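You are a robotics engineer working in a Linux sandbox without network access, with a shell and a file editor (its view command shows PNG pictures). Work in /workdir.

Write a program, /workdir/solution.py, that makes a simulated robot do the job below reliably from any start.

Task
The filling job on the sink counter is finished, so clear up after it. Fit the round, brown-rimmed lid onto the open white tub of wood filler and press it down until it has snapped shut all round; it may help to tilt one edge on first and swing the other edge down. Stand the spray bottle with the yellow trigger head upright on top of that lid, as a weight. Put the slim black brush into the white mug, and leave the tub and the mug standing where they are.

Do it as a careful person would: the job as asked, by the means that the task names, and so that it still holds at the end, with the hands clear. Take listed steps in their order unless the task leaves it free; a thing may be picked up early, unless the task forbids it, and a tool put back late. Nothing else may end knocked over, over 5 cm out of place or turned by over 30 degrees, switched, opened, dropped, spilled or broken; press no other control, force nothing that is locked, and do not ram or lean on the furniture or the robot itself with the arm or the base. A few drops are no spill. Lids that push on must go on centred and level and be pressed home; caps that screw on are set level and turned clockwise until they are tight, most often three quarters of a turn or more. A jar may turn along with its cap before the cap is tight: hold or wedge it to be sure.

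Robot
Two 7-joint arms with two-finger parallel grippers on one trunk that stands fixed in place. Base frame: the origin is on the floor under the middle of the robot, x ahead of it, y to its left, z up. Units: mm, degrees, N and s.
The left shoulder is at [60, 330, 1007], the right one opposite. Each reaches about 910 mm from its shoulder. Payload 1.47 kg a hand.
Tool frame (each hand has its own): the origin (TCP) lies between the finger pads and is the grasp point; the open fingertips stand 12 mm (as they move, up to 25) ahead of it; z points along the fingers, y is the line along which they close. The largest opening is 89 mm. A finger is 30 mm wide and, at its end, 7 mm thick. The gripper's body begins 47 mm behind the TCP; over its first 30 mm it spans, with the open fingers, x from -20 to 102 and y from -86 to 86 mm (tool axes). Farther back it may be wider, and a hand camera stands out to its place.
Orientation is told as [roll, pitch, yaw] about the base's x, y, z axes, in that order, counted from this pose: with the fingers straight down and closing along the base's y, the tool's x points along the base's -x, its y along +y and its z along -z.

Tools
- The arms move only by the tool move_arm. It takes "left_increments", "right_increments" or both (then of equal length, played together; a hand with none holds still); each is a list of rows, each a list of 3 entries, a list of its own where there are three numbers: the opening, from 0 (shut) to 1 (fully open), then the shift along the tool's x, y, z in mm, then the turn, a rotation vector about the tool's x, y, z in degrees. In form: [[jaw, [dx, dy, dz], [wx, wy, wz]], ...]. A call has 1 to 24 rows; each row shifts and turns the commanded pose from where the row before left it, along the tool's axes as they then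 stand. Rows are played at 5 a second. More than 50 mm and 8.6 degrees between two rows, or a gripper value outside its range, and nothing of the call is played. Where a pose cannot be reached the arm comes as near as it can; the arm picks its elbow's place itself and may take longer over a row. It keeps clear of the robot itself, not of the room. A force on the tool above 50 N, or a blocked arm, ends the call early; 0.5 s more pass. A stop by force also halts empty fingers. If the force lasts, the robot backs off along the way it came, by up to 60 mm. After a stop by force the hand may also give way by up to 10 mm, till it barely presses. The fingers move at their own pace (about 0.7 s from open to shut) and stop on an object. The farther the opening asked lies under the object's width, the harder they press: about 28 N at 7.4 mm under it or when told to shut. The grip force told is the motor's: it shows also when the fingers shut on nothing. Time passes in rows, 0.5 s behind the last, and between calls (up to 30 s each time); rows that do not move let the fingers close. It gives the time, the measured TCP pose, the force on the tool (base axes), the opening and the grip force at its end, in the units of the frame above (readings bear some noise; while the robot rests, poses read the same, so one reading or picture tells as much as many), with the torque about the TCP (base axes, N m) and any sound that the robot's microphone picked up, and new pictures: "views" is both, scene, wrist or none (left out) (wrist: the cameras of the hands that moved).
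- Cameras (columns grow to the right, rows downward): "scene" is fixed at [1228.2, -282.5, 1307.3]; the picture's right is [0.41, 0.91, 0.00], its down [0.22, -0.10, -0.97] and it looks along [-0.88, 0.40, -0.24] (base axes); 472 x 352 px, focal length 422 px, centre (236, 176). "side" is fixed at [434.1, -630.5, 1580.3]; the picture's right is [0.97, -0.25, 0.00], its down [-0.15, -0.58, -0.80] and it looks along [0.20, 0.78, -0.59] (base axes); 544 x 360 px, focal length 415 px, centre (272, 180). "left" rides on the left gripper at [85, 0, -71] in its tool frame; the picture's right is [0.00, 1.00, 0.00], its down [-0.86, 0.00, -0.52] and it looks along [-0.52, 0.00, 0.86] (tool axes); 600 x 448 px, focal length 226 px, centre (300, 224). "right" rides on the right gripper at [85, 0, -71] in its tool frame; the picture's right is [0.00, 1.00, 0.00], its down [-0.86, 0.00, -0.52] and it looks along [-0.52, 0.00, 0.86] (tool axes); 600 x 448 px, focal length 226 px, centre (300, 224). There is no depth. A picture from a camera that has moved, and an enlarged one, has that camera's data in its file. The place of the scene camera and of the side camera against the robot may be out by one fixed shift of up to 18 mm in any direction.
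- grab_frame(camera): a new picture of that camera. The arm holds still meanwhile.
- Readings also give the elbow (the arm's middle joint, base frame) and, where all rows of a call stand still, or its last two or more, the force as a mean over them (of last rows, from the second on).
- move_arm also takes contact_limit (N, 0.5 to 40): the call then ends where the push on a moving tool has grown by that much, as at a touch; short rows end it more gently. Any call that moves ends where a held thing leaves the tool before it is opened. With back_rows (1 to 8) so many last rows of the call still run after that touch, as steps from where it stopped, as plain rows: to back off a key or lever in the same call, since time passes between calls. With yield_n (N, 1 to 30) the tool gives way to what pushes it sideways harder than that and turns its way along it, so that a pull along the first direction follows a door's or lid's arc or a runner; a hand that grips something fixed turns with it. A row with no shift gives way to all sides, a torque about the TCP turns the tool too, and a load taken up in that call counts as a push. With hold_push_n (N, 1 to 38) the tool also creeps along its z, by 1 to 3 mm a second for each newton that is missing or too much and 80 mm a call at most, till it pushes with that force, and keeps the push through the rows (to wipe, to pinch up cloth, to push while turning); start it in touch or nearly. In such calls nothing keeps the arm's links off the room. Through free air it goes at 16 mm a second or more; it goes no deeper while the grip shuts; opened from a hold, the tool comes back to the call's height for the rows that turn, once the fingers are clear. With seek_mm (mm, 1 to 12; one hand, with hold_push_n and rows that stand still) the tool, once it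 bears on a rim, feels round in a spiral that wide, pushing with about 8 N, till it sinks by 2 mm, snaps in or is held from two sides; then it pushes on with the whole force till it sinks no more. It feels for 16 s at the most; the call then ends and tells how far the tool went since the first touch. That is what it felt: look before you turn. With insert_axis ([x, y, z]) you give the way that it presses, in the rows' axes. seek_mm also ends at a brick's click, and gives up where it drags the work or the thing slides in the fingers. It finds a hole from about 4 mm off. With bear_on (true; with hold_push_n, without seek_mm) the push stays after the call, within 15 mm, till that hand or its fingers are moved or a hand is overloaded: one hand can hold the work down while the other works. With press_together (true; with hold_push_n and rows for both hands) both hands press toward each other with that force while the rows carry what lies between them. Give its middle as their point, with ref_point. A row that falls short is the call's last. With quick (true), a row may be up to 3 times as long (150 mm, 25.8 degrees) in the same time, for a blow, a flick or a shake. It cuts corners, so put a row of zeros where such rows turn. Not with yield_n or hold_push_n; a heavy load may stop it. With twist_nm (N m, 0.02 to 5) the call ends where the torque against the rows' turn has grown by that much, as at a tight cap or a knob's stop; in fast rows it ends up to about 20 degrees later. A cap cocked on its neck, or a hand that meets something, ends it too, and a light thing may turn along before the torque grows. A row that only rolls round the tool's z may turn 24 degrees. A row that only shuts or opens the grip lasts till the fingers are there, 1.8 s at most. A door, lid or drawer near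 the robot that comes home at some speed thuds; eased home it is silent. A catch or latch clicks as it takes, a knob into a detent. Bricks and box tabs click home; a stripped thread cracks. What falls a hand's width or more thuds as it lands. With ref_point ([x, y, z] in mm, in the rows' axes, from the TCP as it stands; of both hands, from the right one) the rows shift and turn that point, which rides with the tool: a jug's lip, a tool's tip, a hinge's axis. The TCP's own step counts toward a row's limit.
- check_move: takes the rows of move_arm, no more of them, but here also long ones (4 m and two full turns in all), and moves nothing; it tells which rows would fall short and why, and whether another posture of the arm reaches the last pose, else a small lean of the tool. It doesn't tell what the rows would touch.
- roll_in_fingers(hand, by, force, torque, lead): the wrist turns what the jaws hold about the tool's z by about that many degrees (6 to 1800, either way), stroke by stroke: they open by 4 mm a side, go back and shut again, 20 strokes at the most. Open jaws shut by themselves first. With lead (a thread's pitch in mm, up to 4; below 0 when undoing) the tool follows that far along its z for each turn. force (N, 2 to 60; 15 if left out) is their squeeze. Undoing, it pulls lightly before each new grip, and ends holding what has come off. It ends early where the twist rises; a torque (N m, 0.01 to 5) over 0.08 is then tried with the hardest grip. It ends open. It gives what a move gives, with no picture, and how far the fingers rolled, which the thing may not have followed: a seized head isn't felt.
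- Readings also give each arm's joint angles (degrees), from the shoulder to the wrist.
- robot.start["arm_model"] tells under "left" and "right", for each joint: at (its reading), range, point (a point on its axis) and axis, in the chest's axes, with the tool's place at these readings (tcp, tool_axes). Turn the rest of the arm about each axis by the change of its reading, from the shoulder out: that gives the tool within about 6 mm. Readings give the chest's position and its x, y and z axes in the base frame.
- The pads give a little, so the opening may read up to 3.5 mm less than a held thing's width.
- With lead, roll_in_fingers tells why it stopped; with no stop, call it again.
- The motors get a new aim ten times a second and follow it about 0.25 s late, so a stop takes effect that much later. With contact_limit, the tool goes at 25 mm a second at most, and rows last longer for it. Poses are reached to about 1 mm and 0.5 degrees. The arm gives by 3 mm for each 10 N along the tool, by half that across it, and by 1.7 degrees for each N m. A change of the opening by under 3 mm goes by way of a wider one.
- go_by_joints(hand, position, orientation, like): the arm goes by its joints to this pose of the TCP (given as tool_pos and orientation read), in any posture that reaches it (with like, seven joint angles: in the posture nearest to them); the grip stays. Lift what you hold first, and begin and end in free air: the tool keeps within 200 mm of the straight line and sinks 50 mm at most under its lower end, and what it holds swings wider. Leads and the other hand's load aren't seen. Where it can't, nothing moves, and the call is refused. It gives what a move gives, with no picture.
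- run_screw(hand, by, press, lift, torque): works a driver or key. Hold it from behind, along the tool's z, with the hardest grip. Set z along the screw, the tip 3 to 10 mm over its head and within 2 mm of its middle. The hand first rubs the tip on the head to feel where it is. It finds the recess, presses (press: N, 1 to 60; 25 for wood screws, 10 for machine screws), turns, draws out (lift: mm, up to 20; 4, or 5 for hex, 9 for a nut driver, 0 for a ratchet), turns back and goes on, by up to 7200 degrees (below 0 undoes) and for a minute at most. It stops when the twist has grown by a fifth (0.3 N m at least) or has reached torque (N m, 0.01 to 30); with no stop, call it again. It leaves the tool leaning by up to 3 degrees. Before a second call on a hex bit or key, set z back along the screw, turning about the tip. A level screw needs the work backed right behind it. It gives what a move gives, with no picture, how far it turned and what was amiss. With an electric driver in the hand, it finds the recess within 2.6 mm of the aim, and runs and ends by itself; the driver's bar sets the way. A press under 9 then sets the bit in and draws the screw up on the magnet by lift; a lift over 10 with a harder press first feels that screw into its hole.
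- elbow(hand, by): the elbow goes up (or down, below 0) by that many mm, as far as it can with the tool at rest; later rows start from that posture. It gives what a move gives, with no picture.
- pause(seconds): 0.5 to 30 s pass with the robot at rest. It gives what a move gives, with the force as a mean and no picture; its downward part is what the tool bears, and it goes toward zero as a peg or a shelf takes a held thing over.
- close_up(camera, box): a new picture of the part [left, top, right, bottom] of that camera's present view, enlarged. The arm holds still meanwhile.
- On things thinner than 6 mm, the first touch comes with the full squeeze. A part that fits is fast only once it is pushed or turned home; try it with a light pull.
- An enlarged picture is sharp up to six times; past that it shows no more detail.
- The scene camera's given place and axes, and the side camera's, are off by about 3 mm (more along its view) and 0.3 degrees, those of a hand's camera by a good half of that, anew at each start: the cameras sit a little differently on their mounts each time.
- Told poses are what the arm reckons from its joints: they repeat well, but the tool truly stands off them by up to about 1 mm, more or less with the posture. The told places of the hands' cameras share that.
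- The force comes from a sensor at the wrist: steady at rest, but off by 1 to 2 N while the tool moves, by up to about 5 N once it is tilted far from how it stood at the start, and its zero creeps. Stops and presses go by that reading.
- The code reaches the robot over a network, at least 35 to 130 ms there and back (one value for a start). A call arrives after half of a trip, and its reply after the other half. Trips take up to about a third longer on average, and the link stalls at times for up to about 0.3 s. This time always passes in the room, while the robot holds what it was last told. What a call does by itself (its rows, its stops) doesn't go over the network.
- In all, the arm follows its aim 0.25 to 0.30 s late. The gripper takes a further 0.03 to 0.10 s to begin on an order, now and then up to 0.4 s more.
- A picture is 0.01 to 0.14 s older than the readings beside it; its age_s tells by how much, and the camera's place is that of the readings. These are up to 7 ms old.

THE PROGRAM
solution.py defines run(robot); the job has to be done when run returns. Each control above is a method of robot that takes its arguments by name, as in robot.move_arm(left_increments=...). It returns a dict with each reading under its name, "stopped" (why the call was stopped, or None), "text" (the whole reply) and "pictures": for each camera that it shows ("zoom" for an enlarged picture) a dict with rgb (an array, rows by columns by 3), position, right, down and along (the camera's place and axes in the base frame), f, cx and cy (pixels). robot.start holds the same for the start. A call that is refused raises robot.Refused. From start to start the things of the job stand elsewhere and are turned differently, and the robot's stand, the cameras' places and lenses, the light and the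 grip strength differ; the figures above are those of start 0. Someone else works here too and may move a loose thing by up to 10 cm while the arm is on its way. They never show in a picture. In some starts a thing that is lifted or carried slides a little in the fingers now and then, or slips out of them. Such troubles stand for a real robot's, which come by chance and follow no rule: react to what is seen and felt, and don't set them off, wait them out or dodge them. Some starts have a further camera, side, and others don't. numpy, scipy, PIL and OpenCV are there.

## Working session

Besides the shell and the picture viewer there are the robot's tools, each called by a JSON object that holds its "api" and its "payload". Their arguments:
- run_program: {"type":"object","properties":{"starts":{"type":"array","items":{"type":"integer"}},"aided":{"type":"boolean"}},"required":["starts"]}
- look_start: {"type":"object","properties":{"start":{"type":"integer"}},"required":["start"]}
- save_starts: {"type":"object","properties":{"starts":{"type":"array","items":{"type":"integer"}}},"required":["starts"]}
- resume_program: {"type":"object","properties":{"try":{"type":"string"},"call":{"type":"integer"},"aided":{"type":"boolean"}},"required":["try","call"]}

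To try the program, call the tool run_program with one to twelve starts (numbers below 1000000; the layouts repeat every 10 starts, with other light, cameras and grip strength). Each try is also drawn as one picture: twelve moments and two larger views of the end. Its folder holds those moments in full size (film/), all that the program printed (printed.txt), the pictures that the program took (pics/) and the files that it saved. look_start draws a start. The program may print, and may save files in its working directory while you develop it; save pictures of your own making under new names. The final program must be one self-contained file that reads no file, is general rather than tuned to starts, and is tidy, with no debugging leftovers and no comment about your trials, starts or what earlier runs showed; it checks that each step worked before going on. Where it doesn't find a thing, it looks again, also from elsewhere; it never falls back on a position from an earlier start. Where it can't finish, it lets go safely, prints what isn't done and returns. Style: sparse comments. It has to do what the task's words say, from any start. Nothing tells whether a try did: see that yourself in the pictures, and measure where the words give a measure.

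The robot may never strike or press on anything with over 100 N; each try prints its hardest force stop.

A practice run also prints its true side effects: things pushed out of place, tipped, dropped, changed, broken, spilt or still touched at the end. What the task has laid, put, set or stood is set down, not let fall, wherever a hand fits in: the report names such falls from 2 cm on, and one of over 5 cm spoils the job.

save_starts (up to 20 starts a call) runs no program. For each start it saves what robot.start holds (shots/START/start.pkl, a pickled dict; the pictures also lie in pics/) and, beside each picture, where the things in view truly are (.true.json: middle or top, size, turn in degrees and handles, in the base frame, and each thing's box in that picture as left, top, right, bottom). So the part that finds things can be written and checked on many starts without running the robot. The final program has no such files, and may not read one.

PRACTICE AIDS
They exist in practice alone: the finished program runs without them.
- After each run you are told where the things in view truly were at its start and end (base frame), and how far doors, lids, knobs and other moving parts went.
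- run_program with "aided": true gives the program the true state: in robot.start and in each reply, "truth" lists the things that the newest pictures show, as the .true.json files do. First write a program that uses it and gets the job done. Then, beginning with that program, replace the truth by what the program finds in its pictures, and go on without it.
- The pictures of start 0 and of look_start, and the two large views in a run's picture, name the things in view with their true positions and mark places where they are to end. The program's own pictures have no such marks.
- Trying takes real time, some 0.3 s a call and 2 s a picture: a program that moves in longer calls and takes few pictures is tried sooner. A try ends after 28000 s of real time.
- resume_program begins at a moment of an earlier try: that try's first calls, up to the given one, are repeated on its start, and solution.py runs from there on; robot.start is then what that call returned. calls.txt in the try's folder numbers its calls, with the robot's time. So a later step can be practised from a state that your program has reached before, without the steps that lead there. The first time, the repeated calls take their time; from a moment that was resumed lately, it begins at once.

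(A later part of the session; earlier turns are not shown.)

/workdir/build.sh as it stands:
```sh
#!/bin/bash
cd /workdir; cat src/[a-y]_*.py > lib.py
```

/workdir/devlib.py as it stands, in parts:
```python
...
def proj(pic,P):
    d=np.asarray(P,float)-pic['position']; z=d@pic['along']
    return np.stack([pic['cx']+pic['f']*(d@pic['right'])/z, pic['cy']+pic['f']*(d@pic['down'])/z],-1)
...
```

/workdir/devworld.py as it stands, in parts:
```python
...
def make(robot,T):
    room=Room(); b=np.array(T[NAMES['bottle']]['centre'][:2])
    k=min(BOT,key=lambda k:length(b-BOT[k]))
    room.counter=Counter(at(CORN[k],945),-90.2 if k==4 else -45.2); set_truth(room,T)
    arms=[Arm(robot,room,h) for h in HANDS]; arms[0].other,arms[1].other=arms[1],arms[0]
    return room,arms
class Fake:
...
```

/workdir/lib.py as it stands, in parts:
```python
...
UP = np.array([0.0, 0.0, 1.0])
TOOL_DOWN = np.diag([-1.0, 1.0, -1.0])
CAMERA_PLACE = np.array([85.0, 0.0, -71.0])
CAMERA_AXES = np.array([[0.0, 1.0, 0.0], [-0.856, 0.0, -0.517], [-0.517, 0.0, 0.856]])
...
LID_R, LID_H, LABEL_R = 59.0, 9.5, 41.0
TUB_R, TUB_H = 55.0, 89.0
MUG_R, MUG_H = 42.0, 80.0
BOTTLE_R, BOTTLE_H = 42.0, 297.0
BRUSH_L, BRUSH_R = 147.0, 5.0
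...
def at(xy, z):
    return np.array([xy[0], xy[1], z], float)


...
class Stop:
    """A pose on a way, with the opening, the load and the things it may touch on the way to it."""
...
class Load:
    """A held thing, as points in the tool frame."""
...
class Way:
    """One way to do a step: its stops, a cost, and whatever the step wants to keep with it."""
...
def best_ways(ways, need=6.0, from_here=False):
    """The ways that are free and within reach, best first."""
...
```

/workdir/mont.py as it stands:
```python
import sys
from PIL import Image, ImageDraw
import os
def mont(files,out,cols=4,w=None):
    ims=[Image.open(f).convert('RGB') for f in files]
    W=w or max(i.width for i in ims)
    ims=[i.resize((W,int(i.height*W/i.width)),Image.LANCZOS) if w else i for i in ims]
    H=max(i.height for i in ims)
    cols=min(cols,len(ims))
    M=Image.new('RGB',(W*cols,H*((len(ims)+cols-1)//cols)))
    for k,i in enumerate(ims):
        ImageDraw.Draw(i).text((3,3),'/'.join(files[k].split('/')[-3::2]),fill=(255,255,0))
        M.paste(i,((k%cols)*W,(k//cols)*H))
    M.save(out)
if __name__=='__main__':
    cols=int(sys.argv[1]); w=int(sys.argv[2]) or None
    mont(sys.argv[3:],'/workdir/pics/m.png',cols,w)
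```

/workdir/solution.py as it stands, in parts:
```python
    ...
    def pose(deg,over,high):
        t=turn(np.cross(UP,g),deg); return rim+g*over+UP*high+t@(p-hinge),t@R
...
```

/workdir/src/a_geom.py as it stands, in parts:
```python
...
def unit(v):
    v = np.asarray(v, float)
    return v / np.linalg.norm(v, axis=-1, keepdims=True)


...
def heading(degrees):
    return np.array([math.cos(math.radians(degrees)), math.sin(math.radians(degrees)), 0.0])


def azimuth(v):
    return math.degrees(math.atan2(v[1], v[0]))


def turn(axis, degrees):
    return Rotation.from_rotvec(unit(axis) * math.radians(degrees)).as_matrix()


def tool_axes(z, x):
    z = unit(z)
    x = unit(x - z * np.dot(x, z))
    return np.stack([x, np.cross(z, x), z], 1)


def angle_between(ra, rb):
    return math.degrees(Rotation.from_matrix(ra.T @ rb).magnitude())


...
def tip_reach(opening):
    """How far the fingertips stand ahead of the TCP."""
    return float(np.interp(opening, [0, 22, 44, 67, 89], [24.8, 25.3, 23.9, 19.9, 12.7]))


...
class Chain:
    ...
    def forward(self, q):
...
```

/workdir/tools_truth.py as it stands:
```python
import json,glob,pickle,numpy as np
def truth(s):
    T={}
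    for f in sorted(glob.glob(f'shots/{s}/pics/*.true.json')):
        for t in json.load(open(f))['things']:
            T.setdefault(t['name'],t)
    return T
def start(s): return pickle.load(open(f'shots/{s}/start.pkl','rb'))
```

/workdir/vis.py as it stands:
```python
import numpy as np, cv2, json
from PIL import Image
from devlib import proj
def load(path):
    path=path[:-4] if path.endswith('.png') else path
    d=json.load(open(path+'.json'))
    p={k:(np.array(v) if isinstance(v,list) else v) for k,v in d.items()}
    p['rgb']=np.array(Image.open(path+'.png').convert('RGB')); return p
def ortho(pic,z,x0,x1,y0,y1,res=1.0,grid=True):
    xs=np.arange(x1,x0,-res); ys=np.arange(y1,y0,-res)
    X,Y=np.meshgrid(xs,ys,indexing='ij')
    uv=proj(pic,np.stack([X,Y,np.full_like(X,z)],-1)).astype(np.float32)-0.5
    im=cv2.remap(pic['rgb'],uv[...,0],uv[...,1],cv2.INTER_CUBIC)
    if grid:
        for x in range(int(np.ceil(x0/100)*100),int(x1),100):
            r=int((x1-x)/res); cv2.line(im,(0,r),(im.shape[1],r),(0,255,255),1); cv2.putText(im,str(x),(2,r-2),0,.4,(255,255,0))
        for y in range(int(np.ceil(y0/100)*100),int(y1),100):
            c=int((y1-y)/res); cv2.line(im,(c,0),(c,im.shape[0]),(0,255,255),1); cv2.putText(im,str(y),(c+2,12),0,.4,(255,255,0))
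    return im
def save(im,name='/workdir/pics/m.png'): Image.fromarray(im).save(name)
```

```bash
cd /workdir && ls runs/009_start7 runs/009_start7/pics | head -80; cat runs/009_start7/printed.txt | head -80; cat runs/009_start7/calls.txt | head -70; python3 -c "
from tools_truth import *
T=truth(7)
for k,v in T.items(): print(v)
"
```

```text
runs/009_start7:
calls.txt
film
film.png
pics
printed.txt
solution.py

runs/009_start7/pics:
000_left.json
000_left.png
000_right.json
000_right.png
000_scene.json
000_scene.png
000_side.json
000_side.png
011_zoom.json
011_zoom.png
019_zoom.json
019_zoom.png
029_zoom.json
029_zoom.png
030_zoom.json
030_zoom.png
031_right.json
031_right.png
035_zoom.json
035_zoom.png
036_zoom.json
036_zoom.png
037_right.json
037_right.png
053_zoom.json
053_zoom.png
054_zoom.json
054_zoom.png
075_zoom.json
075_zoom.png
076_zoom.json
076_zoom.png
080_zoom.json
080_zoom.png
082_zoom.json
082_zoom.png
083_zoom.json
083_zoom.png
104_zoom.json
104_zoom.png
105_zoom.json
105_zoom.png
107_zoom.json
107_zoom.png
108_zoom.json
108_zoom.png
True [ 625.3 -247.1  978.8] [ 624.8 -247.1  979.2]
[-1.  -0.2  6.7]
[ 2.4 -1.   7.9]
dragged [('lid', [522.0, -228.0, 950.0], 0, [945.0, 955.0]), ('tub', [714.0, -143.0, 990.0], 0, [945.0, 1034.0])]
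True [ 534.5 -230.1  978.9] [ 533.8 -230.1  979.2]
[ 1.2 -0.3  7.3]
[ 2.1 -0.3  7.7]
dragged [('lid', [515.0, -227.0, 950.0], 0, [945.0, 955.0]), ('tub', [714.0, -143.0, 990.0], 0, [945.0, 1034.0])]
[ 0.9 -0.4  0. ] [  19.3   -1.6   42.4  157.2  -92.4   87.7 -113.8]
[-0.4  3.1 -2.8]
9.6 [-0.7  3.2 -3.1] 28.0
pinched [('lid', [515.0, -227.0, 950.0], 0, [945.0, 956.0]), ('tub', [714.0, -143.0, 990.0], 0, [945.0, 1034.0])]
9.6 [-0.5  2.8 -2.5]
over [('lid', [713.0, -143.0, 1080.0], 1, [1074.0, 1085.0]), ('tub', [714.0, -143.0, 990.0], 0, [945.0, 1034.0])]
[-0.4  2.5 -2.6] [-0.3, -0.35, -0.3]
6 [-0.4  2.5 -2.6] [-0.29, -0.36, -0.26] 9.6
4 [-0.5  2.3 -2.6] [-0.28, -0.34, -0.26] 9.6
2 [-0.5  2.4 -2.3] [-0.27, -0.28, -0.28] 9.6
0 [-0.1  2.4 -0.6] [-0.39, -0.55, -0.27] 9.6
-2 [ 0.1  2.4 -0.3] [-0.39, -0.56, -0.29] 9.6
hooked [('lid', [719.0, -146.0, 1048.0], 17, [1021.0, 1075.0]), ('tub', [714.0, -143.0, 990.0], 0, [945.0, 1034.0])]
3 [-0.3  2.6 -2.6] [-0.3, -0.34, -0.3] 9.6
1 [ 1.8  2.1 -2.9] [-0.33, -0.45, -0.27] 9.6
0 [ 1.8  2.  -2.9] [-0.33, -0.46, -0.3] 9.6
-1 [ 0.   2.  -2.7] [-0.28, -0.36, -0.25] 9.6
-2 [ 1.5  2.1 -2.8] [-0.29, -0.39, -0.26] 9.6
15 [-0.6  2.2 -2.5] [-0.24, -0.32, -0.23] 9.6
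13 [-0.6  2.9 -2.8] [-0.29, -0.37, -0.34] 9.6
11 [-0.4  2.5 -2.8] [-0.27, -0.36, -0.29] 9.6
swung [('lid', [714.0, -143.0, 1044.0], 11, [1024.0, 1063.0]), ('tub', [711.0, -142.0, 990.0], 0, [945.0, 1034.0])]
16.4 [-0.3  2.7 -2.7]
opened [('lid', [714.0, -143.0, 1042.0], 11, [1024.0, 1061.0]), ('tub', [711.0, -142.0, 990.0], 0, [945.0, 1034.0])]
[]
released [('lid', [711.0, -142.0, 1034.0], 0, [1030.0, 1039.0]), ('tub', [711.0, -142.0, 990.0], 0, [945.0, 1034.0])]
True [ 0.5 -0.3 93.5]
[ 0.6 -0.3 93.1] [-0.3  0.2  3.7] []
[ 0.4 -0.2 92.3] [-0.5 -0.1  7.3] []
[ 0.3 -0.3 92.1] [-0.7  0.2 11.9] []
[-0.1 -0.4 91.7] [ 1.1  0.8 14.2] []
[-0.1 -0.8 91.3] [ 0.3  0.  17.8] ['heard: snap']
[-0.2 -0.8 91.3] [-0.2 -0.5 22.2] []
[-0.2 -0.8 91.3] [-0.6 -1.  25.7] []
[-0.3 -0.9 91.2] [-1.3 -1.4 30.2] []
pressing [('lid', [711.0, -142.0, 1033.0], 0, [1028.0, 1038.0]), ('tub', [711.0, -142.0, 990.0], 0, [945.0, 1034.0])]
pressed [('lid', [711.0, -142.0, 1033.0], 0, [1028.0, 1038.0]), ('tub', [711.0, -142.0, 990.0], 0, [945.0, 1034.0])]
1 1.4 s go_by_joints
2 3.0 s move_arm
3 5.5 s go_by_joints
4 7.1 s move_arm
5 9.0 s move_arm
6 9.8 s move_arm
7 13.8 s move_arm
8 14.8 s move_arm
9 14.8 s close_up
10 15.9 s go_by_joints
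11 16.7 s move_arm
12 18.8 s move_arm
13 19.6 s move_arm
14 20.5 s move_arm
15 21.5 s move_arm
16 21.6 s close_up
17 23.2 s move_arm
18 24.6 s go_by_joints
19 26.2 s go_by_joints
20 27.8 s go_by_joints
21 28.8 s go_by_joints
22 30.4 s move_arm
23 31.6 s move_arm
24 31.6 s close_up
25 31.6 s close_up
26 31.7 s grab_frame
27 33.1 s move_arm
28 36.9 s move_arm
29 37.0 s close_up
30 37.0 s close_up
31 37.1 s grab_frame
32 38.7 s move_arm
33 39.9 s move_arm
34 41.0 s pause
35 42.0 s move_arm
36 43.1 s pause
37 43.9 s move_arm
38 45.0 s pause
39 45.8 s move_arm
40 47.0 s pause
41 47.9 s move_arm
42 49.0 s pause
43 49.8 s move_arm
44 51.0 s pause
45 51.0 s close_up
46 51.0 s close_up
47 52.0 s move_arm
48 53.2 s pause
49 54.2 s move_arm
50 55.3 s pause
51 56.1 s move_arm
52 57.2 s pause
53 58.0 s move_arm
54 59.1 s pause
55 59.9 s move_arm
56 61.1 s pause
57 61.9 s move_arm
58 63.2 s move_arm
59 64.4 s pause
60 65.4 s move_arm
61 66.5 s pause
62 67.7 s move_arm
63 68.8 s pause
64 68.9 s close_up
65 68.9 s close_up
66 69.7 s move_arm
67 70.7 s move_arm
68 70.8 s close_up
69 73.2 s move_arm
70 73.2 s close_up
{'name': 'wood filler tub', 'centre': [714.0, -143.0, 990.0], 'size': [110.0, 110.0, 89.0], 'yaw': 45.0, 'tilt': 0, 'foot_top_z': [945.0, 1034.0], 'box': [199, 293, 226, 359]}
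{'name': 'spray bottle of green cleaner', 'centre': [695.0, 175.0, 1064.0], 'size': [84.0, 82.0, 238.0], 'yaw': -45.0, 'tilt': 0, 'foot_top_z': [945.0, 1183.0], 'box': [328, 287, 388, 409]}
{'name': 'lid', 'centre': [613.0, -245.0, 950.0], 'size': [118.0, 118.0, 10.0], 'yaw': -45.0, 'tilt': 0, 'foot_top_z': [945.0, 954.0], 'box': [107, 247, 172, 294]}
{'name': 'black detail brush', 'centre': [658.0, -60.0, 949.0], 'size': [147.0, 23.0, 10.0], 'yaw': 51.0, 'tilt': 1, 'foot_top_z': [944.0, 955.0], 'box': [207, 268, 268, 307]}
{'name': 'enamel mug', 'centre': [774.0, 27.0, 985.0], 'size': [118.0, 86.0, 80.0], 'yaw': -42.0, 'tilt': 0, 'foot_top_z': [945.0, 1025.0], 'handles': [[816.0, -11.0, 996.0]], 'box': [261, 308, 305, 364]}
{'name': 'spray trigger', 'centre': [675.0, 195.0, 1196.0], 'handles': [[672.0, 197.0, 1184.0]], 'moves': 'turns', 'axis': [-0.71, -0.71, 0.0], 'pivot': [677.0, 192.0, 1222.0], 'now': -0.0, 'shut_open': [0.0, 18.0]}
{'name': 'spray head', 'centre': [690.0, 180.0, 1100.0], 'size': [65.0, 33.0, 284.0], 'yaw': -45.0, 'tilt': 0, 'foot_top_z': [958.0, 1242.0], 'box': [355, 340, 373, 408]}
```

View /workdir/start0/pics/000_side.png

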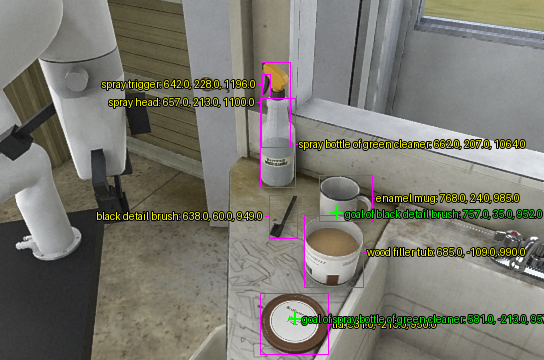

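View /workdir/start0/pics/000_scene.png

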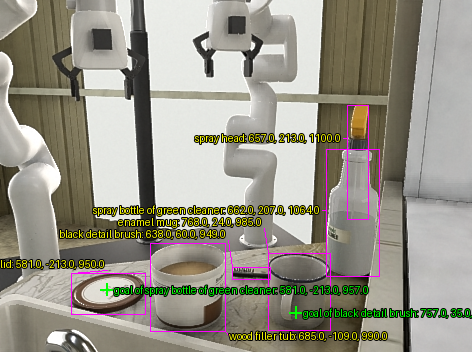

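View /workdir/start0/pics/000_right.png

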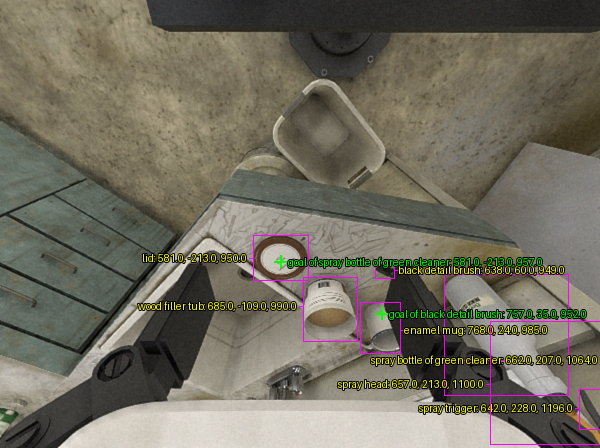

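```bash
cd /workdir && python3 -c "
from tools_truth import *
import math
for s in range(20):
    T=truth(s); b=T['spray bottle of green cleaner']; t=T.get('spray trigger'); m=T['enamel mug']; r=T.get('black detail brush'); S=start(s)
    print(s,'bottle',b['centre'][:2],b['yaw'],'trig az',t and round(math.degrees(math.atan2(t['centre'][1]-b['centre'][1],t['centre'][0]-b['centre'][0]))),'mug',m['centre'][:2],m['yaw'],'brush',r and (r['centre'][:2],r['yaw']),'tub',T['wood filler tub']['centre'][:2],'lid',T['lid']['centre'][:2],S['right_tool_pos'],S['left_tool_pos'],'side' in S['pictures'])
"; cat t_pinch.py; python3 mont.py 3 600 runs/009_start7/pics/031_right.png runs/009_start7/pics/037_right.png runs/009_start7/pics/036_zoom.png
```

```text
0 bottle [662.0, 207.0] -45.0 trig az 134 mug [768.0, 24.0] -45.0 brush ([638.0, 60.0], -123.0) tub [685.0, -109.0] lid [581.0, -213.0] [352.1, -171.4, 1253.7] [295.1, 123.2, 1295.3] True
1 bottle [617.0, 182.0] -45.0 trig az 135 mug [723.0, -1.0] -45.0 brush ([571.0, -26.0], 65.0) tub [685.0, -175.0] lid [535.0, -238.0] [315.3, -232.8, 1280.7] [369.3, 129.2, 1216.1] True
2 bottle [611.0, 188.0] -45.0 trig az 135 mug [716.0, 5.0] -45.0 brush ([567.0, 45.0], 87.0) tub [664.0, -128.0] lid [529.0, -232.0] [265.8, -178.2, 1327.8] [368.1, 133.2, 1216.2] True
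3 bottle [572.0, 175.0] -45.0 trig az 135 mug [740.0, -36.0] 87.0 brush ([549.0, 35.0], -92.0) tub [624.0, -172.0] lid [490.0, -245.0] [321.9, -223.2, 1240.2] [372.6, 121.6, 1216.2] True
4 bottle [615.0, -320.0] -90.0 trig az 90 mug [560.0, -524.0] -90.0 brush ([438.0, -374.0], 101.0) tub [420.0, -569.0] lid [260.0, -559.0] [267.0, -377.8, 1313.9] [314.9, -58.3, 1215.5] True
5 bottle [624.0, 175.0] -45.0 trig az 135 mug [768.0, -23.0] 89.0 brush ([548.0, 50.0], -175.0) tub [662.0, -138.0] lid [542.0, -244.0] [347.2, -180.9, 1252.6] [308.3, 87.4, 1275.2] True
6 bottle [630.0, 169.0] -45.0 trig az 135 mug [771.0, -32.0] 100.0 brush ([584.0, -13.0], 62.0) tub [654.0, -139.0] lid [546.0, -249.0] [266.6, -177.5, 1329.3] [373.8, 117.3, 1215.9] True
7 bottle [695.0, 175.0] -45.0 trig az 135 mug [774.0, 27.0] -42.0 brush ([658.0, -60.0], 51.0) tub [714.0, -143.0] lid [613.0, -245.0] [275.9, -163.2, 1305.7] [384.4, 73.3, 1216.0] True
8 bottle [590.0, 138.0] -45.0 trig az 134 mug [695.0, -44.0] -45.0 brush ([563.0, -109.0], 43.0) tub [628.0, -175.0] lid [508.0, -281.0] [340.9, -193.5, 1240.2] [308.2, 90.2, 1294.3] True
9 bottle [578.0, 181.0] -45.0 trig az 136 mug [728.0, 4.0] 118.0 brush ([570.0, 19.0], 65.0) tub [625.0, -143.0] lid [496.0, -240.0] [284.9, -147.0, 1275.4] [302.2, 106.3, 1293.6] True
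10 bottle [662.0, 207.0] -45.0 trig az 134 mug [768.0, 24.0] -45.0 brush ([638.0, 60.0], -123.0) tub [685.0, -109.0] lid [581.0, -213.0] [336.5, -200.6, 1216.4] [301.3, 108.4, 1272.2] True
11 bottle [617.0, 182.0] -45.0 trig az 135 mug [723.0, -1.0] -45.0 brush ([571.0, -26.0], 65.0) tub [685.0, -174.0] lid [535.0, -238.0] [319.7, -226.0, 1246.8] [307.4, 89.9, 1270.9] True
12 bottle [611.0, 188.0] -45.0 trig az 135 mug [716.0, 5.0] -45.0 brush ([567.0, 45.0], 87.0) tub [664.0, -128.0] lid [529.0, -232.0] [271.3, -170.2, 1292.7] [383.4, 83.6, 1216.2] True
13 bottle [572.0, 175.0] -45.0 trig az 135 mug [740.0, -36.0] 87.0 brush ([549.0, 35.0], -92.0) tub [624.0, -172.0] lid [490.0, -245.0] [285.5, -145.5, 1310.8] [379.7, 96.0, 1215.8] True
14 bottle [615.0, -320.0] -90.0 trig az 90 mug [560.0, -524.0] -90.0 brush ([438.0, -374.0], 101.0) tub [420.0, -569.0] lid [260.0, -559.0] [175.5, -269.1, 1332.1] [319.7, -21.3, 1216.2] True
15 bottle [624.0, 175.0] -45.0 trig az 135 mug [768.0, -23.0] 89.0 brush ([548.0, 50.0], -175.0) tub [662.0, -139.0] lid [542.0, -245.0] [287.4, -141.7, 1317.0] [372.9, 119.3, 1216.0] True
16 bottle [630.0, 169.0] -45.0 trig az 134 mug [771.0, -32.0] 100.0 brush ([584.0, -13.0], 62.0) tub [654.0, -139.0] lid [546.0, -249.0] [320.9, -223.9, 1271.1] [384.6, 77.3, 1215.7] True
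17 bottle [695.0, 175.0] -45.0 trig az 135 mug [774.0, 27.0] -42.0 brush ([658.0, -60.0], 51.0) tub [714.0, -143.0] lid [613.0, -245.0] [260.1, -187.1, 1320.6] [379.8, 95.2, 1215.8] True
18 bottle [590.0, 138.0] -45.0 trig az 135 mug [695.0, -45.0] -45.0 brush ([563.0, -109.0], 43.0) tub [628.0, -175.0] lid [508.0, -281.0] [253.8, -195.4, 1338.1] [387.2, 56.0, 1216.1] True
19 bottle [578.0, 181.0] -45.0 trig az 136 mug [728.0, 4.0] 118.0 brush ([570.0, 19.0], 65.0) tub [625.0, -143.0] lid [496.0, -240.0] [277.5, -160.0, 1293.4] [384.7, 73.5, 1216.3] True
from devworld import *
from tools_truth import *
import time
np.set_printoptions(precision=0,suppress=True)
def ring(c,r,n=12): return np.array([c+heading(a)*r for a in np.arange(0,360,360/n)])
for s in (4,):
    room,arms=make(Fake(start(s)),truth(s)); C=room.counter; lid=room.things['lid']; tub=room.things['tub']
    for a in arms: park(a)
    print((lid-C.corner)@C.edge)
    for s0 in (120,170,220,260,300,340):
     for arm in arms:
      for side in (-1,1):
        line=''
        for al in (-60,-52,-45,-37,-30,-15,0,30,45,60):
            ways=[]
            spot=C.corner+C.edge*s0+C.inward*18; room.things['lid']=spot
            z=turn(UP,al)@C.inward; R=tool_axes(z,np.cross(UP,z)*side)
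            g=turn(UP,al*.5)@C.inward
            p=spot-g*(LID_R-10)-z*22+UP*4.7
            load=Load('lid',np.vstack([ring(spot,59),ring(spot+UP*9,59)]),(p,R))
            up=UP*130+C.inward*40
            tilt=turn(np.cross(UP,g),15)
            st=[Stop(p-g*30,R,30),Stop(p,R,30,('lid',)),Stop(p+UP*30,R,10,('counter',),load),Stop(p+up,R,10,(),load),Stop(tub+UP*130+(p-spot),R,10,(),load),Stop(tub+UP*100+tilt@(p-spot),tilt@R,10,('tub',),load)]
            w=Way(arm,st); r=best_ways([w],3); r2=best_ways([Way(arm,st[:4])],3)
            line+=' %3d:%3.0f/%3.0f/%3.0f'%(al,arm.trace(st)[1],r2[0].worth-r2[0].merit if r2 else -99,r[0].worth-r[0].merit if r else -99)
        print(s0,arm.hand[0],'%2d'%side,line.replace('-99','   '))
```

View /workdir/pics/m.png

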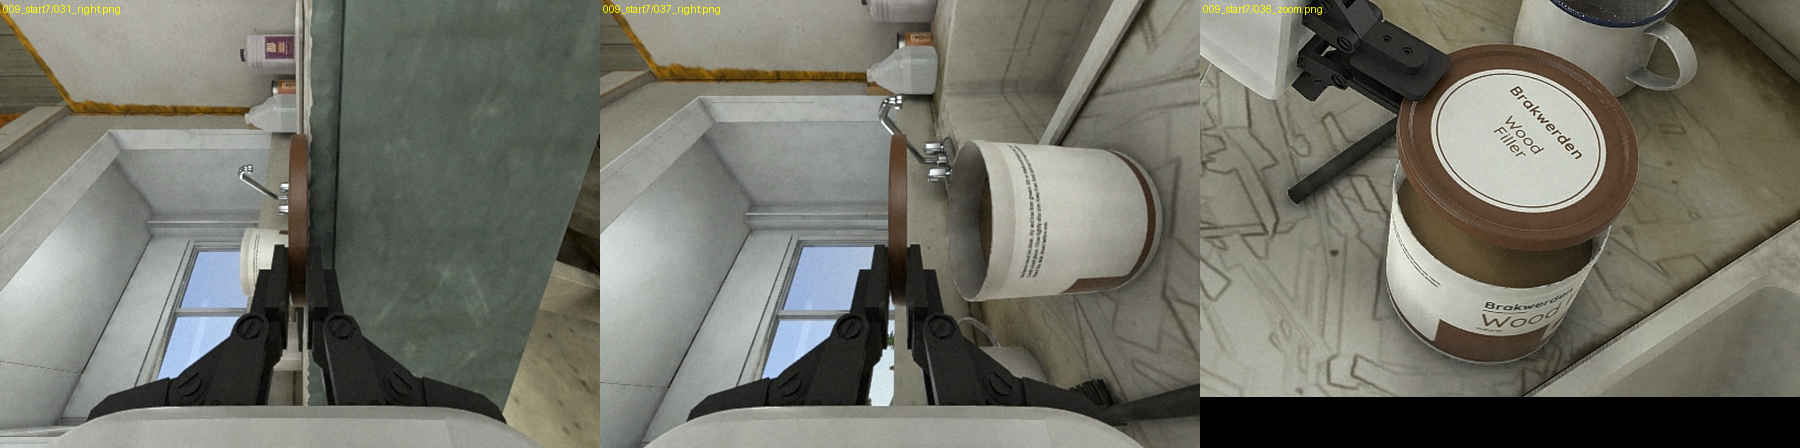

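```bash
cd /workdir && cat > src/e_ways.py <<'EOF'


# ---------------------------------------------------------------- ways to do the steps

LID_INSET = 20.0  # how far the lid's middle stays on the counter while its rim overhangs
PINCH = np.array([0.0, 0.0, LID_R + 25 - 11])  # the lid's middle in the hand that pinches its rim
NECK_H = 197.0
BRUSH_SLOPE = 65.0


def ring(middle, radius, count=12):
    return np.array([middle + heading(a) * radius for a in np.arange(count) * 360 / count])


def facing(arm, point):
    """The level direction from the arm's shoulder to the point."""
    return unit(at(point - arm.chain.shoulder, 0))


def tip_offset(rot, opening=0.0):
    """From a spot on a level surface to the TCP, when the fingertips stand on it."""
    reach = tip_reach(opening)
    corners = np.array([[x, y * (opening / 2 + 7), reach] for x in (-15, 15) for y in (-1, 1)]) @ rot.T
    return -corners[corners[:, 2] < corners[:, 2].min() + 2].mean(0) * [1, 1, 0] - UP * corners[:, 2].min()


def camera_pose(eye, target, roll=0.0):
    """The tool pose that puts its camera at eye, with the target in the free part of the picture."""
    along = unit(target - eye)
    right = turn(along, roll) @ unit(np.cross(UP, along))
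    along = turn(right, -12) @ along
    rot = np.array([right, np.cross(along, right), along]).T @ CAMERA_AXES
    rot = Rotation.from_matrix(rot).as_matrix()
    return eye - rot @ CAMERA_PLACE, rot


def fingertip_ways(arms, spots, touch, lift=45.0):
    """Ways to come down on the first spot with shut fingers and pass over the others."""
    ways = []
    for arm, lean, yaw in itertools.product(arms, (0, 15, 30), range(-90, 91, 30)):
        out = facing(arm, spots[0])
        rot = turn(np.cross(UP, out), -lean) @ turn(UP, azimuth(out) + yaw) @ TOOL_DOWN
        offset = tip_offset(rot)
        stops = [Stop(spots[0] + offset + UP * lift, rot, 0)] + [Stop(spot + offset, rot, 0, touch) for spot in spots]
        stops.append(Stop(spots[-1] + offset + UP * lift, rot, 0, touch))
        ways.append(Way(arm, stops, 0.3 * lean + 0.03 * abs(yaw), offset=offset))
    return ways


def hooked_pose(tub, rot, middle, tilt, over, high):
    """The hand's pose with the lid's far edge at the tub's far rim; middle is the lid's in the tool frame."""
    ahead = rot[:, 2]
    tipped = turn(np.cross(UP, ahead), tilt)
    hinge = rot @ middle + ahead * TUB_R
    return tub + ahead * (TUB_R + over) + UP * (TUB_H + high) - tipped @ hinge, tipped @ rot


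def lid_ways(arms, room, lid, swings=(0, -25, 25)):
    """Ways to pinch the overhanging rim of a lid at this place and hook it on the tub."""
    counter, tub, ways = room.counter, room.things["tub"], []
    for arm, side, slant, swing in itertools.product(arms, (-1, 1), range(-36, 37, 9), swings):
        ahead = turn(UP, slant) @ counter.inward
        rot = tool_axes(ahead, np.cross(UP, ahead) * side)
        pos = lid + UP * (LID_H / 2 + 0.5) - rot @ PINCH
        load = Load("lid", np.vstack([ring(lid, LID_R), ring(lid + UP * LID_H, LID_R)]), (pos, rot))
        end = turn(UP, swing) @ rot
        above = hooked_pose(tub, end, PINCH, 0, 0, 45)
        stops = [Stop(pos - ahead * 45, rot, 30, ["lid"]), Stop(pos, rot, 30, ["lid"]),
                 Stop(pos + UP * 25, rot, 10, ["counter"], load),
                 Stop(at(pos + counter.inward * 25, above[0][2]), rot, 10, (), load), Stop(*above, 10, (), load),
                 Stop(*hooked_pose(tub, end, PINCH, 20, 8, 0), 10, ["tub"], load),
                 Stop(*hooked_pose(tub, end, PINCH, 10, -45, 10), 17, ["tub", "lid"])]
        ways.append(Way(arm, stops, 0.15 * abs(slant) + 0.1 * abs(swing)))
    return ways


def bottle_ways(arms, room, goal):
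    """Ways to take the bottle by its neck and stand it on the goal."""
    foot, ways = room.things["bottle"], []
    points = np.vstack([ring(foot + UP * h, r, 8) for h, r in ((0, BOTTLE_R), (80, BOTTLE_R), (160, BOTTLE_R), (280, 44))])
    for arm, slant, dip, side, swing in itertools.product(arms, range(-60, 61, 20), (0, 20), (1, -1), range(-60, 61, 30)):
        level = turn(UP, slant) @ facing(arm, foot)
        ahead = turn(np.cross(UP, level), dip) @ level
        rot = tool_axes(ahead, UP * side)
        pos = foot + UP * NECK_H - ahead * 6
        load = Load("bottle", points, (pos, rot))
        spin = turn(UP, azimuth(facing(arm, goal)) + swing - azimuth(level))
        end, high = goal + spin @ (pos - foot), goal[2] - foot[2] + 25
        stops = [Stop(pos - level * 85, rot, 75), Stop(pos, rot, 75, ["bottle"]),
                 Stop(pos + UP * 20, rot, 35, ["counter"], load), Stop(pos + UP * high, rot, 35, (), load),
                 Stop(end + UP * 25, spin @ rot, 35, (), load), Stop(end, spin @ rot, 35, ["lid", "tub"], load),
                 Stop(end - spin @ level * 85, spin @ rot, 75, ["bottle"])]
        ways.append(Way(arm, stops, 0.1 * dip + 3 * (side < 0) + 0.04 * angle_between(spin, np.eye(3))))
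    return ways


def brush_grip(room, end, grip, lean, side):
    """The pose that pinches the brush grip mm from the end that goes in first."""
    axis = room.brush_axis * end
    rot = turn(np.cross(UP, axis), -lean) @ tool_axes(-UP, axis * side)
    spot = room.things["brush"] + axis * (BRUSH_L / 2 - grip)
    return at(spot, room.counter.top + 1) + tip_offset(rot, 26), rot


def brush_drop(mug, grip, tip, axis, bearing):
    """The pose that holds the brush aslant with its tip on the mug's floor; tip and axis in the tool frame."""
    level = heading(bearing)
    slanted = turn(np.cross(UP, level), BRUSH_SLOPE) @ level
    rot = tool_axes(slanted, np.cross(UP, level) * grip) @ tool_axes(axis, np.array([0.0, 1.0, 0.0])).T
    return mug + level * 15 + UP * 7 - rot @ tip, rot


def brush_ways(arms, room):
    """Ways to pinch the brush and lower one end into the mug; the head goes first where it can."""
    middle, mug, ways = room.things["brush"], room.things["mug"], []
    points = middle + np.linspace(-0.5, 0.5, 7)[:, None] * room.brush_axis * BRUSH_L
    for (end, grip, cost), lean, side in itertools.product(((1, 128, 0), (1, 108, 5), (-1, 100, 20)),
                                                           (-30, -15, 0, 15, 30), (1, -1)):
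        pos, rot = brush_grip(room, end, grip, lean, side)
        load = Load("brush", points, (pos, rot))
        axis = room.brush_axis * end
        tip, hand = (middle + axis * BRUSH_L / 2 - pos) @ rot, np.sign(np.cross(UP, axis) @ rot[:, 1])
        pick = [Stop(pos + UP * 50, rot, 26), Stop(pos, rot, 26, ["brush", "counter"]),
                Stop(pos + UP * 40, rot, 10, ["counter"], load), Stop(pos + UP * 125, rot, 10, (), load)]
        for arm, swing in itertools.product(arms, range(-90, 91, 30)):
            low, tipped = brush_drop(mug, hand, tip, axis @ rot, azimuth(axis) + swing)
            drop = [Stop(low + UP * (MUG_H + 25), tipped, 10, (), load), Stop(low, tipped, 10, ["mug", "counter"], load),
                    Stop(low - tipped[:, 2] * 40 + UP * 30, tipped, 26, ["mug", "brush"])]
            ways.append(Way(arm, pick + drop, cost + 0.2 * abs(lean) + 0.04 * abs(swing)))
    return ways


def watch_ways(arm, target, distances=(150, 220, 290), heights=(380, 450)):
    """Places near the arm's shoulder from which its camera sees the target."""
    out, ways = facing(arm, target), []
    aside = np.cross(UP, out) * (1 if arm.hand == "left" else -1)
    for reach, wide, high in itertools.product(distances, (-140, -70, 0, 70), heights):
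        eye = at(arm.chain.shoulder + out * reach + aside * wide, target[2] + high)
        ways.append(Way(arm, [Stop(*camera_pose(eye, target), arm.asked)], -0.08 * wide + 0.02 * reach))
    return ways
EOF
./build.sh && cat > t_ways.py <<'EOF'
from devworld import *
from tools_truth import *
import time,sys
def setq(arm,q):
    arm.posture=q; p,R=arm.chain.forward(q[None])[:2]; arm.pos,arm.rot=p[0],R[0]; arm.aim=(p[0],R[0])
def show(n,ws,t0,N):
    if not ws: print('  ',n,'NONE',N); return
    w=ws[0]; R=w.stops[1 if len(w.stops)>1 else 0].pose[1]; E=w.stops[-1].pose[1]
    print('  ',n,len(ws),'/',N,w.arm.hand,'worth %.0f merit %.0f cost %.0f'%(w.worth,w.merit,w.cost),'z',R[:,2],'x',R[:,0],'endz',E[:,2],'q',np.degrees(w.posture).round(),'%.1fs'%(time.time()-t0))
for s in range(10):
    room,arms=make(Fake(start(s)),truth(s)); C=room.counter; print(s)
    mid=np.mean(list(room.things.values()),0)
    for a in arms:
        t0=time.time(); W=watch_ways(a,mid); ws=best_ways(W,25); show('watch',ws,t0,len(W)); print('     ',ws[0].stops[0].pose[0]); setq(a,ws[0].posture)
    tub=room.things['tub']; lid=room.things['lid']
    for ds in (0,80,160):
        spot=C.corner+C.edge*((lid-C.corner)@C.edge+ds)+C.inward*20; room.things['lid']=spot
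        t0=time.time(); W=lid_ways(arms,room,spot); ws=best_ways(W,3); show('lid%d'%ds,ws,t0,len(W))
        if ws: break
    room.things['lid']=tub+UP*82
    t0=time.time(); W=bottle_ways(arms,room,tub+UP*91.3); show('bottle',best_ways(W),t0,len(W))
    room.things['bottle']=tub+UP*91.3
    t0=time.time(); W=brush_ways(arms,room); show('brush',best_ways(W),t0,len(W))
EOF
python3 t_ways.py
```

```text
0
   watch 22 / 24 right worth 73 merit 34 cost 3 z [ 0.5  0.3 -0.8] x [-0.7 -0.4 -0.6] endz [ 0.5  0.3 -0.8] q [  79.  -55.  -10.  108.  -32.   96. -150.] 0.1s
      [ 289.9 -207.4 1317.6]
   watch 24 / 24 left worth 73 merit 40 cost -3 z [ 0.5 -0.3 -0.8] x [-0.7  0.5 -0.6] endz [ 0.5 -0.3 -0.8] q [-47. -51.   9. 105.  45. 109. 125.] 0.1s
      [ 314.1  253.  1318.6]
   lid0 38 / 108 left worth 68 merit 33 cost 0 z [ 1.  -0.2  0. ] x [-0.2 -1.   0. ] endz [ 1.  -0.2 -0.2] q [  35.   36.   52.  123. -121.  101.   49.] 2.5s
   bottle NONE 280
   brush NONE 420
1
   watch 24 / 24 right worth 74 merit 34 cost 3 z [ 0.4  0.2 -0.9] x [-0.8 -0.4 -0.5] endz [ 0.4  0.2 -0.9] q [  88.  -42.  -14.   83.  -33.  114. -150.] 0.1s
      [ 291.7 -216.  1372.6]
   watch 24 / 24 left worth 72 merit 40 cost -3 z [ 0.4 -0.4 -0.8] x [-0.6  0.5 -0.6] endz [ 0.4 -0.4 -0.8] q [-45. -51.  10. 104.  46. 110. 124.] 0.1s
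      [ 306.2  231.1 1317.6]
   lid0 35 / 108 left worth 67 merit 33 cost 0 z [ 1.  -0.2  0. ] x [-0.2 -1.   0. ] endz [ 1.  -0.2 -0.2] q [  39.   40.   50.  116. -123.  101.   46.] 2.6s
   bottle NONE 280
   brush 7 / 420 left worth 59 merit 31 cost 7 z [-0.1 -0.2 -1. ] x [-0.4 -0.9  0.3] endz [ 0.9 -0.4 -0.2] q [ 13.  35.  35.  67.  -5.  79. -72.] 10.1s
2
   watch 24 / 24 right worth 73 merit 34 cost 3 z [ 0.5  0.3 -0.8] x [-0.7 -0.4 -0.5] endz [ 0.5  0.3 -0.8] q [  83.  -54.  -12.  107.  -32.  100. -149.] 0.2s
      [ 288.  -205.1 1312.2]
   watch 24 / 24 left worth 73 merit 40 cost -3 z [ 0.4 -0.4 -0.8] x [-0.6  0.5 -0.6] endz [ 0.4 -0.4 -0.8] q [-46. -51.  10. 104.  45. 111. 124.] 0.2s
      [ 308.2  237.3 1315.4]
   lid0 36 / 108 left worth 68 merit 33 cost 0 z [ 1.  -0.2  0. ] x [-0.2 -1.   0. ] endz [ 1.  -0.2 -0.2] q [  40.   40.   52.  119. -121.  105.   47.] 3.1s
   bottle NONE 280
   brush 14 / 420 left worth 47 merit 13 cost 5 z [-0.  -0.3 -1. ] x [-0.1 -1.   0.3] endz [ 0.8 -0.5 -0.2] q [ -3.  26.  43.  83.  -6.  69. -56.] 10.3s
3
   watch 24 / 24 right worth 73 merit 34 cost 3 z [ 0.5  0.2 -0.9] x [-0.8 -0.4 -0.5] endz [ 0.5  0.2 -0.9] q [ 108.  -58.  -14.  103.  -46.  114. -135.] 0.2s
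      [ 289.6 -209.1 1308.7]
   watch 24 / 24 left worth 72 merit 40 cost -3 z [ 0.4 -0.4 -0.8] x [-0.6  0.6 -0.6] endz [ 0.4 -0.4 -0.8] q [-45. -51.  11. 104.  46. 112. 123.] 0.1s
      [ 303.   225.2 1314.9]
   lid0 27 / 108 left worth 67 merit 33 cost 0 z [ 1.  -0.2  0. ] x [-0.2 -1.   0. ] endz [ 1.  -0.2 -0.2] q [  42.   42.   52.  115. -121.  106.   46.] 2.7s
   bottle NONE 280
   brush 8 / 420 left worth 71 merit 34 cost 4 z [ 0.  0. -1.] x [0. 1. 0.] endz [ 0.9 -0.  -0.4] q [-95. -43.  94.  88.  43.  88.  87.] 6.0s
4
   watch 24 / 24 right worth 80 merit 40 cost -3 z [ 0.2 -0.  -1. ] x [-1.   0.1 -0.2] endz [ 0.2 -0.  -1. ] q [-64. -28.  11.  76.  17. 121. 141.] 0.1s
      [ 276.8 -453.8 1345.5]
   watch 24 / 24 left worth 73 merit 40 cost -3 z [ 0.2 -0.6 -0.7] x [-0.3  0.7 -0.7] endz [ 0.2 -0.6 -0.7] q [-30. -55.   8. 107.  59. 116. 119.] 0.1s
      [ 229.5  123.9 1333.6]
   lid0 2 / 108 right worth 17 merit 1 cost 5 z [-0. -1.  0.] x [ 1. -0.  0.] endz [-0.  -1.  -0.2] q [ 80.  -3. -22. 158. -34. 112.  77.] 1.9s
   bottle NONE 280
   brush 8 / 420 right worth 50 merit 27 cost 8 z [-0.   0.3 -1. ] x [-0.2  0.9  0.3] endz [ 0.1 -0.8 -0.6] q [ -50.  -13.   29.  119.   19.   82. -128.] 8.0s
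5
   watch 19 / 24 right worth 73 merit 34 cost 3 z [ 0.5  0.3 -0.8] x [-0.7 -0.4 -0.5] endz [ 0.5  0.3 -0.8] q [  80.  -54.  -11.  107.  -32.   99. -149.] 0.1s
      [ 291.  -210.6 1312.7]
   watch 24 / 24 left worth 73 merit 40 cost -3 z [ 0.4 -0.4 -0.8] x [-0.6  0.5 -0.6] endz [ 0.4 -0.4 -0.8] q [-46. -51.  10. 104.  46. 110. 124.] 0.1s
      [ 308.   236.3 1317. ]
   lid0 30 / 108 left worth 68 merit 33 cost 0 z [ 1.  -0.2  0. ] x [-0.2 -1.   0. ] endz [ 1.  -0.2 -0.2] q [  41.   41.   52.  117. -121.  105.   47.] 2.4s
   bottle NONE 280
   brush 11 / 420 left worth 69 merit 33 cost 4 z [ 0.3  0.  -1. ] x [1.  0.1 0.3] endz [ 0.9 -0.4 -0.2] q [-95. -47.  96.  87.  45.  73.   7.] 7.9s
6
   watch 24 / 24 right worth 72 merit 40 cost -3 z [ 0.5  0.3 -0.8] x [-0.7 -0.5 -0.5] endz [ 0.5  0.3 -0.8] q [-49. -50.  10. 104.  43. 109. 125.] 0.1s
      [ 317.1 -267.  1313.2]
   watch 24 / 24 left worth 72 merit 40 cost -3 z [ 0.4 -0.4 -0.8] x [-0.6  0.5 -0.6] endz [ 0.4 -0.4 -0.8] q [-45. -51.  10. 105.  47. 110. 124.] 0.1s
      [ 307.3  232.9 1318.5]
   lid0 30 / 108 left worth 67 merit 33 cost 0 z [ 1.  -0.2  0. ] x [-0.2 -1.   0. ] endz [ 1.  -0.2 -0.2] q [  42.   41.   52.  116. -121.  105.   46.] 2.3s
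   bottle NONE 280
   brush 4 / 420 left worth 30 merit 6 cost 24 z [ 0.  0. -1.] x [0.5 0.9 0. ] endz [ 0.8 -0.4 -0.4] q [ 49.  35. -30.  64.  16.  85.  84.] 7.8s
7
   watch 22 / 24 right worth 73 merit 34 cost 3 z [ 0.5  0.2 -0.9] x [-0.8 -0.3 -0.5] endz [ 0.5  0.2 -0.9] q [ 106.  -46.  -13.   83.  -47.  121. -140.] 0.1s
      [ 297.  -224.5 1378.9]
   watch 24 / 24 left worth 73 merit 40 cost -3 z [ 0.5 -0.4 -0.8] x [-0.6  0.5 -0.6] endz [ 0.5 -0.4 -0.8] q [-46. -52.   9. 106.  47. 108. 125.] 0.1s
      [ 312.1  244.8 1322.4]
   lid0 36 / 108 left worth 67 merit 33 cost 0 z [ 1.  -0.2  0. ] x [-0.2 -1.   0. ] endz [ 1.  -0.2 -0.2] q [  37.   40.   48.  115. -126.   97.   46.] 2.4s
   bottle NONE 280
   brush NONE 420
8
   watch 21 / 24 right worth 78 merit 40 cost -3 z [ 0.4  0.2 -0.9] x [-0.8 -0.5 -0.4] endz [ 0.4  0.2 -0.9] q [ 114.  -51.  -15.   78.  -50.  130. -150.] 0.1s
      [ 315.7 -275.6 1368. ]
   watch 24 / 24 left worth 73 merit 40 cost -3 z [ 0.4 -0.4 -0.8] x [-0.6  0.6 -0.6] endz [ 0.4 -0.4 -0.8] q [-43. -51.  10. 104.  48. 112. 123.] 0.1s
      [ 298.   212.8 1317.7]
   lid0 20 / 108 left worth 62 merit 28 cost 1 z [ 0.9 -0.3  0. ] x [-0.3 -0.9  0. ] endz [ 0.9 -0.3 -0.2] q [  41.   38.   53.  121. -126.  100.   47.] 2.3s
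   bottle NONE 280
   brush NONE 420
9
   watch 21 / 24 right worth 73 merit 40 cost -3 z [ 0.4  0.3 -0.8] x [-0.7 -0.5 -0.5] endz [ 0.4  0.3 -0.8] q [-48. -50.  11. 103.  43. 111. 124.] 0.1s
      [ 312.8 -253.3 1310.4]
   watch 24 / 24 left worth 73 merit 40 cost -3 z [ 0.4 -0.4 -0.8] x [-0.6  0.6 -0.6] endz [ 0.4 -0.4 -0.8] q [-45. -51.  11. 104.  46. 111. 123.] 0.1s
      [ 305.2  229.9 1314.5]
   lid0 30 / 108 left worth 68 merit 33 cost 0 z [ 1.  -0.2  0. ] x [-0.2 -1.   0. ] endz [ 1.  -0.2 -0.2] q [  42.   41.   52.  116. -121.  106.   46.] 2.0s
   bottle NONE 280
   brush 17 / 420 left worth 56 merit 22 cost 7 z [-0.1 -0.2 -1. ] x [-0.4 -0.9  0.3] endz [ 0.9 -0.4 -0.2] q [  6.  29.  36.  77.  -2.  76. -77.] 6.6s
```

```bash
cd /workdir && ls runs/002_start3/pics runs/003_start3/pics | grep png | tr '\n' ' '; python3 - <<'EOF'
import sys,glob
sys.path.insert(0,'/workdir')
from vis import *
from devlib import proj
import json
# find pictures in which the bottle is largest
T={3:(572,175),7:(695,175),12:(611,188)}
out=[]
for f in glob.glob('runs/*/pics/*.png'):
    s=int(f.split('start')[1].split('/')[0]); p=load(f)
    P=np.array([*T[s],945+200.]); u=proj(p,P); d=(P-p['position'])@p['along']
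    H,W=p['rgb'].shape[:2]
    if d>0 and 0<u[0]<W and 0<u[1]<H: out.append((p['f']/d,f))
for o in sorted(out)[::-1][:8]: print(o)
EOF
```

```text
000_left.png 000_right.png 000_scene.png 000_side.png 001_zoom.png 002_zoom.png 003_zoom.png 004_zoom.png 005_zoom.png 006_zoom.png 007_zoom.png 008_zoom.png 009_zoom.png 010_zoom.png 011_right.png 012_right.png 012_scene.png 013_right.png 013_scene.png 000_left.png 000_right.png 000_scene.png 000_side.png 049_right.png 049_scene.png 051_right.png 051_scene.png 053_right.png 053_scene.png 054_right.png 054_scene.png (np.float64(1.2189566220546357), 'runs/002_start3/pics/010_zoom.png')
(np.float64(1.085036012438023), 'runs/002_start3/pics/009_zoom.png')
(np.float64(0.8408131680357478), 'runs/003_start3/pics/000_left.png')
(np.float64(0.8408131680357478), 'runs/002_start3/pics/000_left.png')
(np.float64(0.7955283762363514), 'runs/007_start12/pics/000_left.png')
(np.float64(0.7669441563731515), 'runs/006_start7/pics/009_right.png')
(np.float64(0.7171223851801908), 'runs/003_start3/pics/000_right.png')
(np.float64(0.7171223851801908), 'runs/002_start3/pics/000_right.png')
```

```bash
cd /workdir && python3 - <<'EOF'
import sys,glob
sys.path.insert(0,'/workdir')
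from vis import *
from devlib import proj
ims=[]
for f in ['runs/002_start3/pics/010_zoom.png','runs/002_start3/pics/009_zoom.png','runs/002_start3/pics/000_side.png','runs/003_start3/pics/000_scene.png']:
    p=load(f); c=np.array([572,175,945.]); d=c-p['position']; print(np.degrees(np.arctan2(d[1],d[0])),p['position']); d[2]=0; d/=np.linalg.norm(d); r=np.cross(d,[0,0,1.])
    res=.4
    hs=np.arange(310,-10,-res); ws=np.arange(-70,70,res)
    P=c+hs[:,None,None]*np.array([0,0,1.])+ws[None,:,None]*r
    uv=proj(p,P).astype(np.float32)-.5
    im=cv2.remap(p['rgb'],uv[...,0],uv[...,1],cv2.INTER_CUBIC)
    for h in range(0,310,20):
        y=int((310-h)/res); cv2.line(im,(0,y),(25,y),(0,255,255),1); cv2.putText(im,str(h),(26,y+3),0,.4,(255,255,0))
        for w in range(-60,61,20): cv2.circle(im,(int((w+70)/res),y),1,(255,0,0),-1)
    ims.append(im)
save(np.hstack(ims))
EOF
```

```text
163.93167307522978 [1033.4   42.1 1753.7]
74.06351514212722 [ 281.  -844.1 1295.9]
163.93167307522978 [1033.4   42.1 1753.7]
74.06351514212722 [ 281.  -844.1 1295.9]
```

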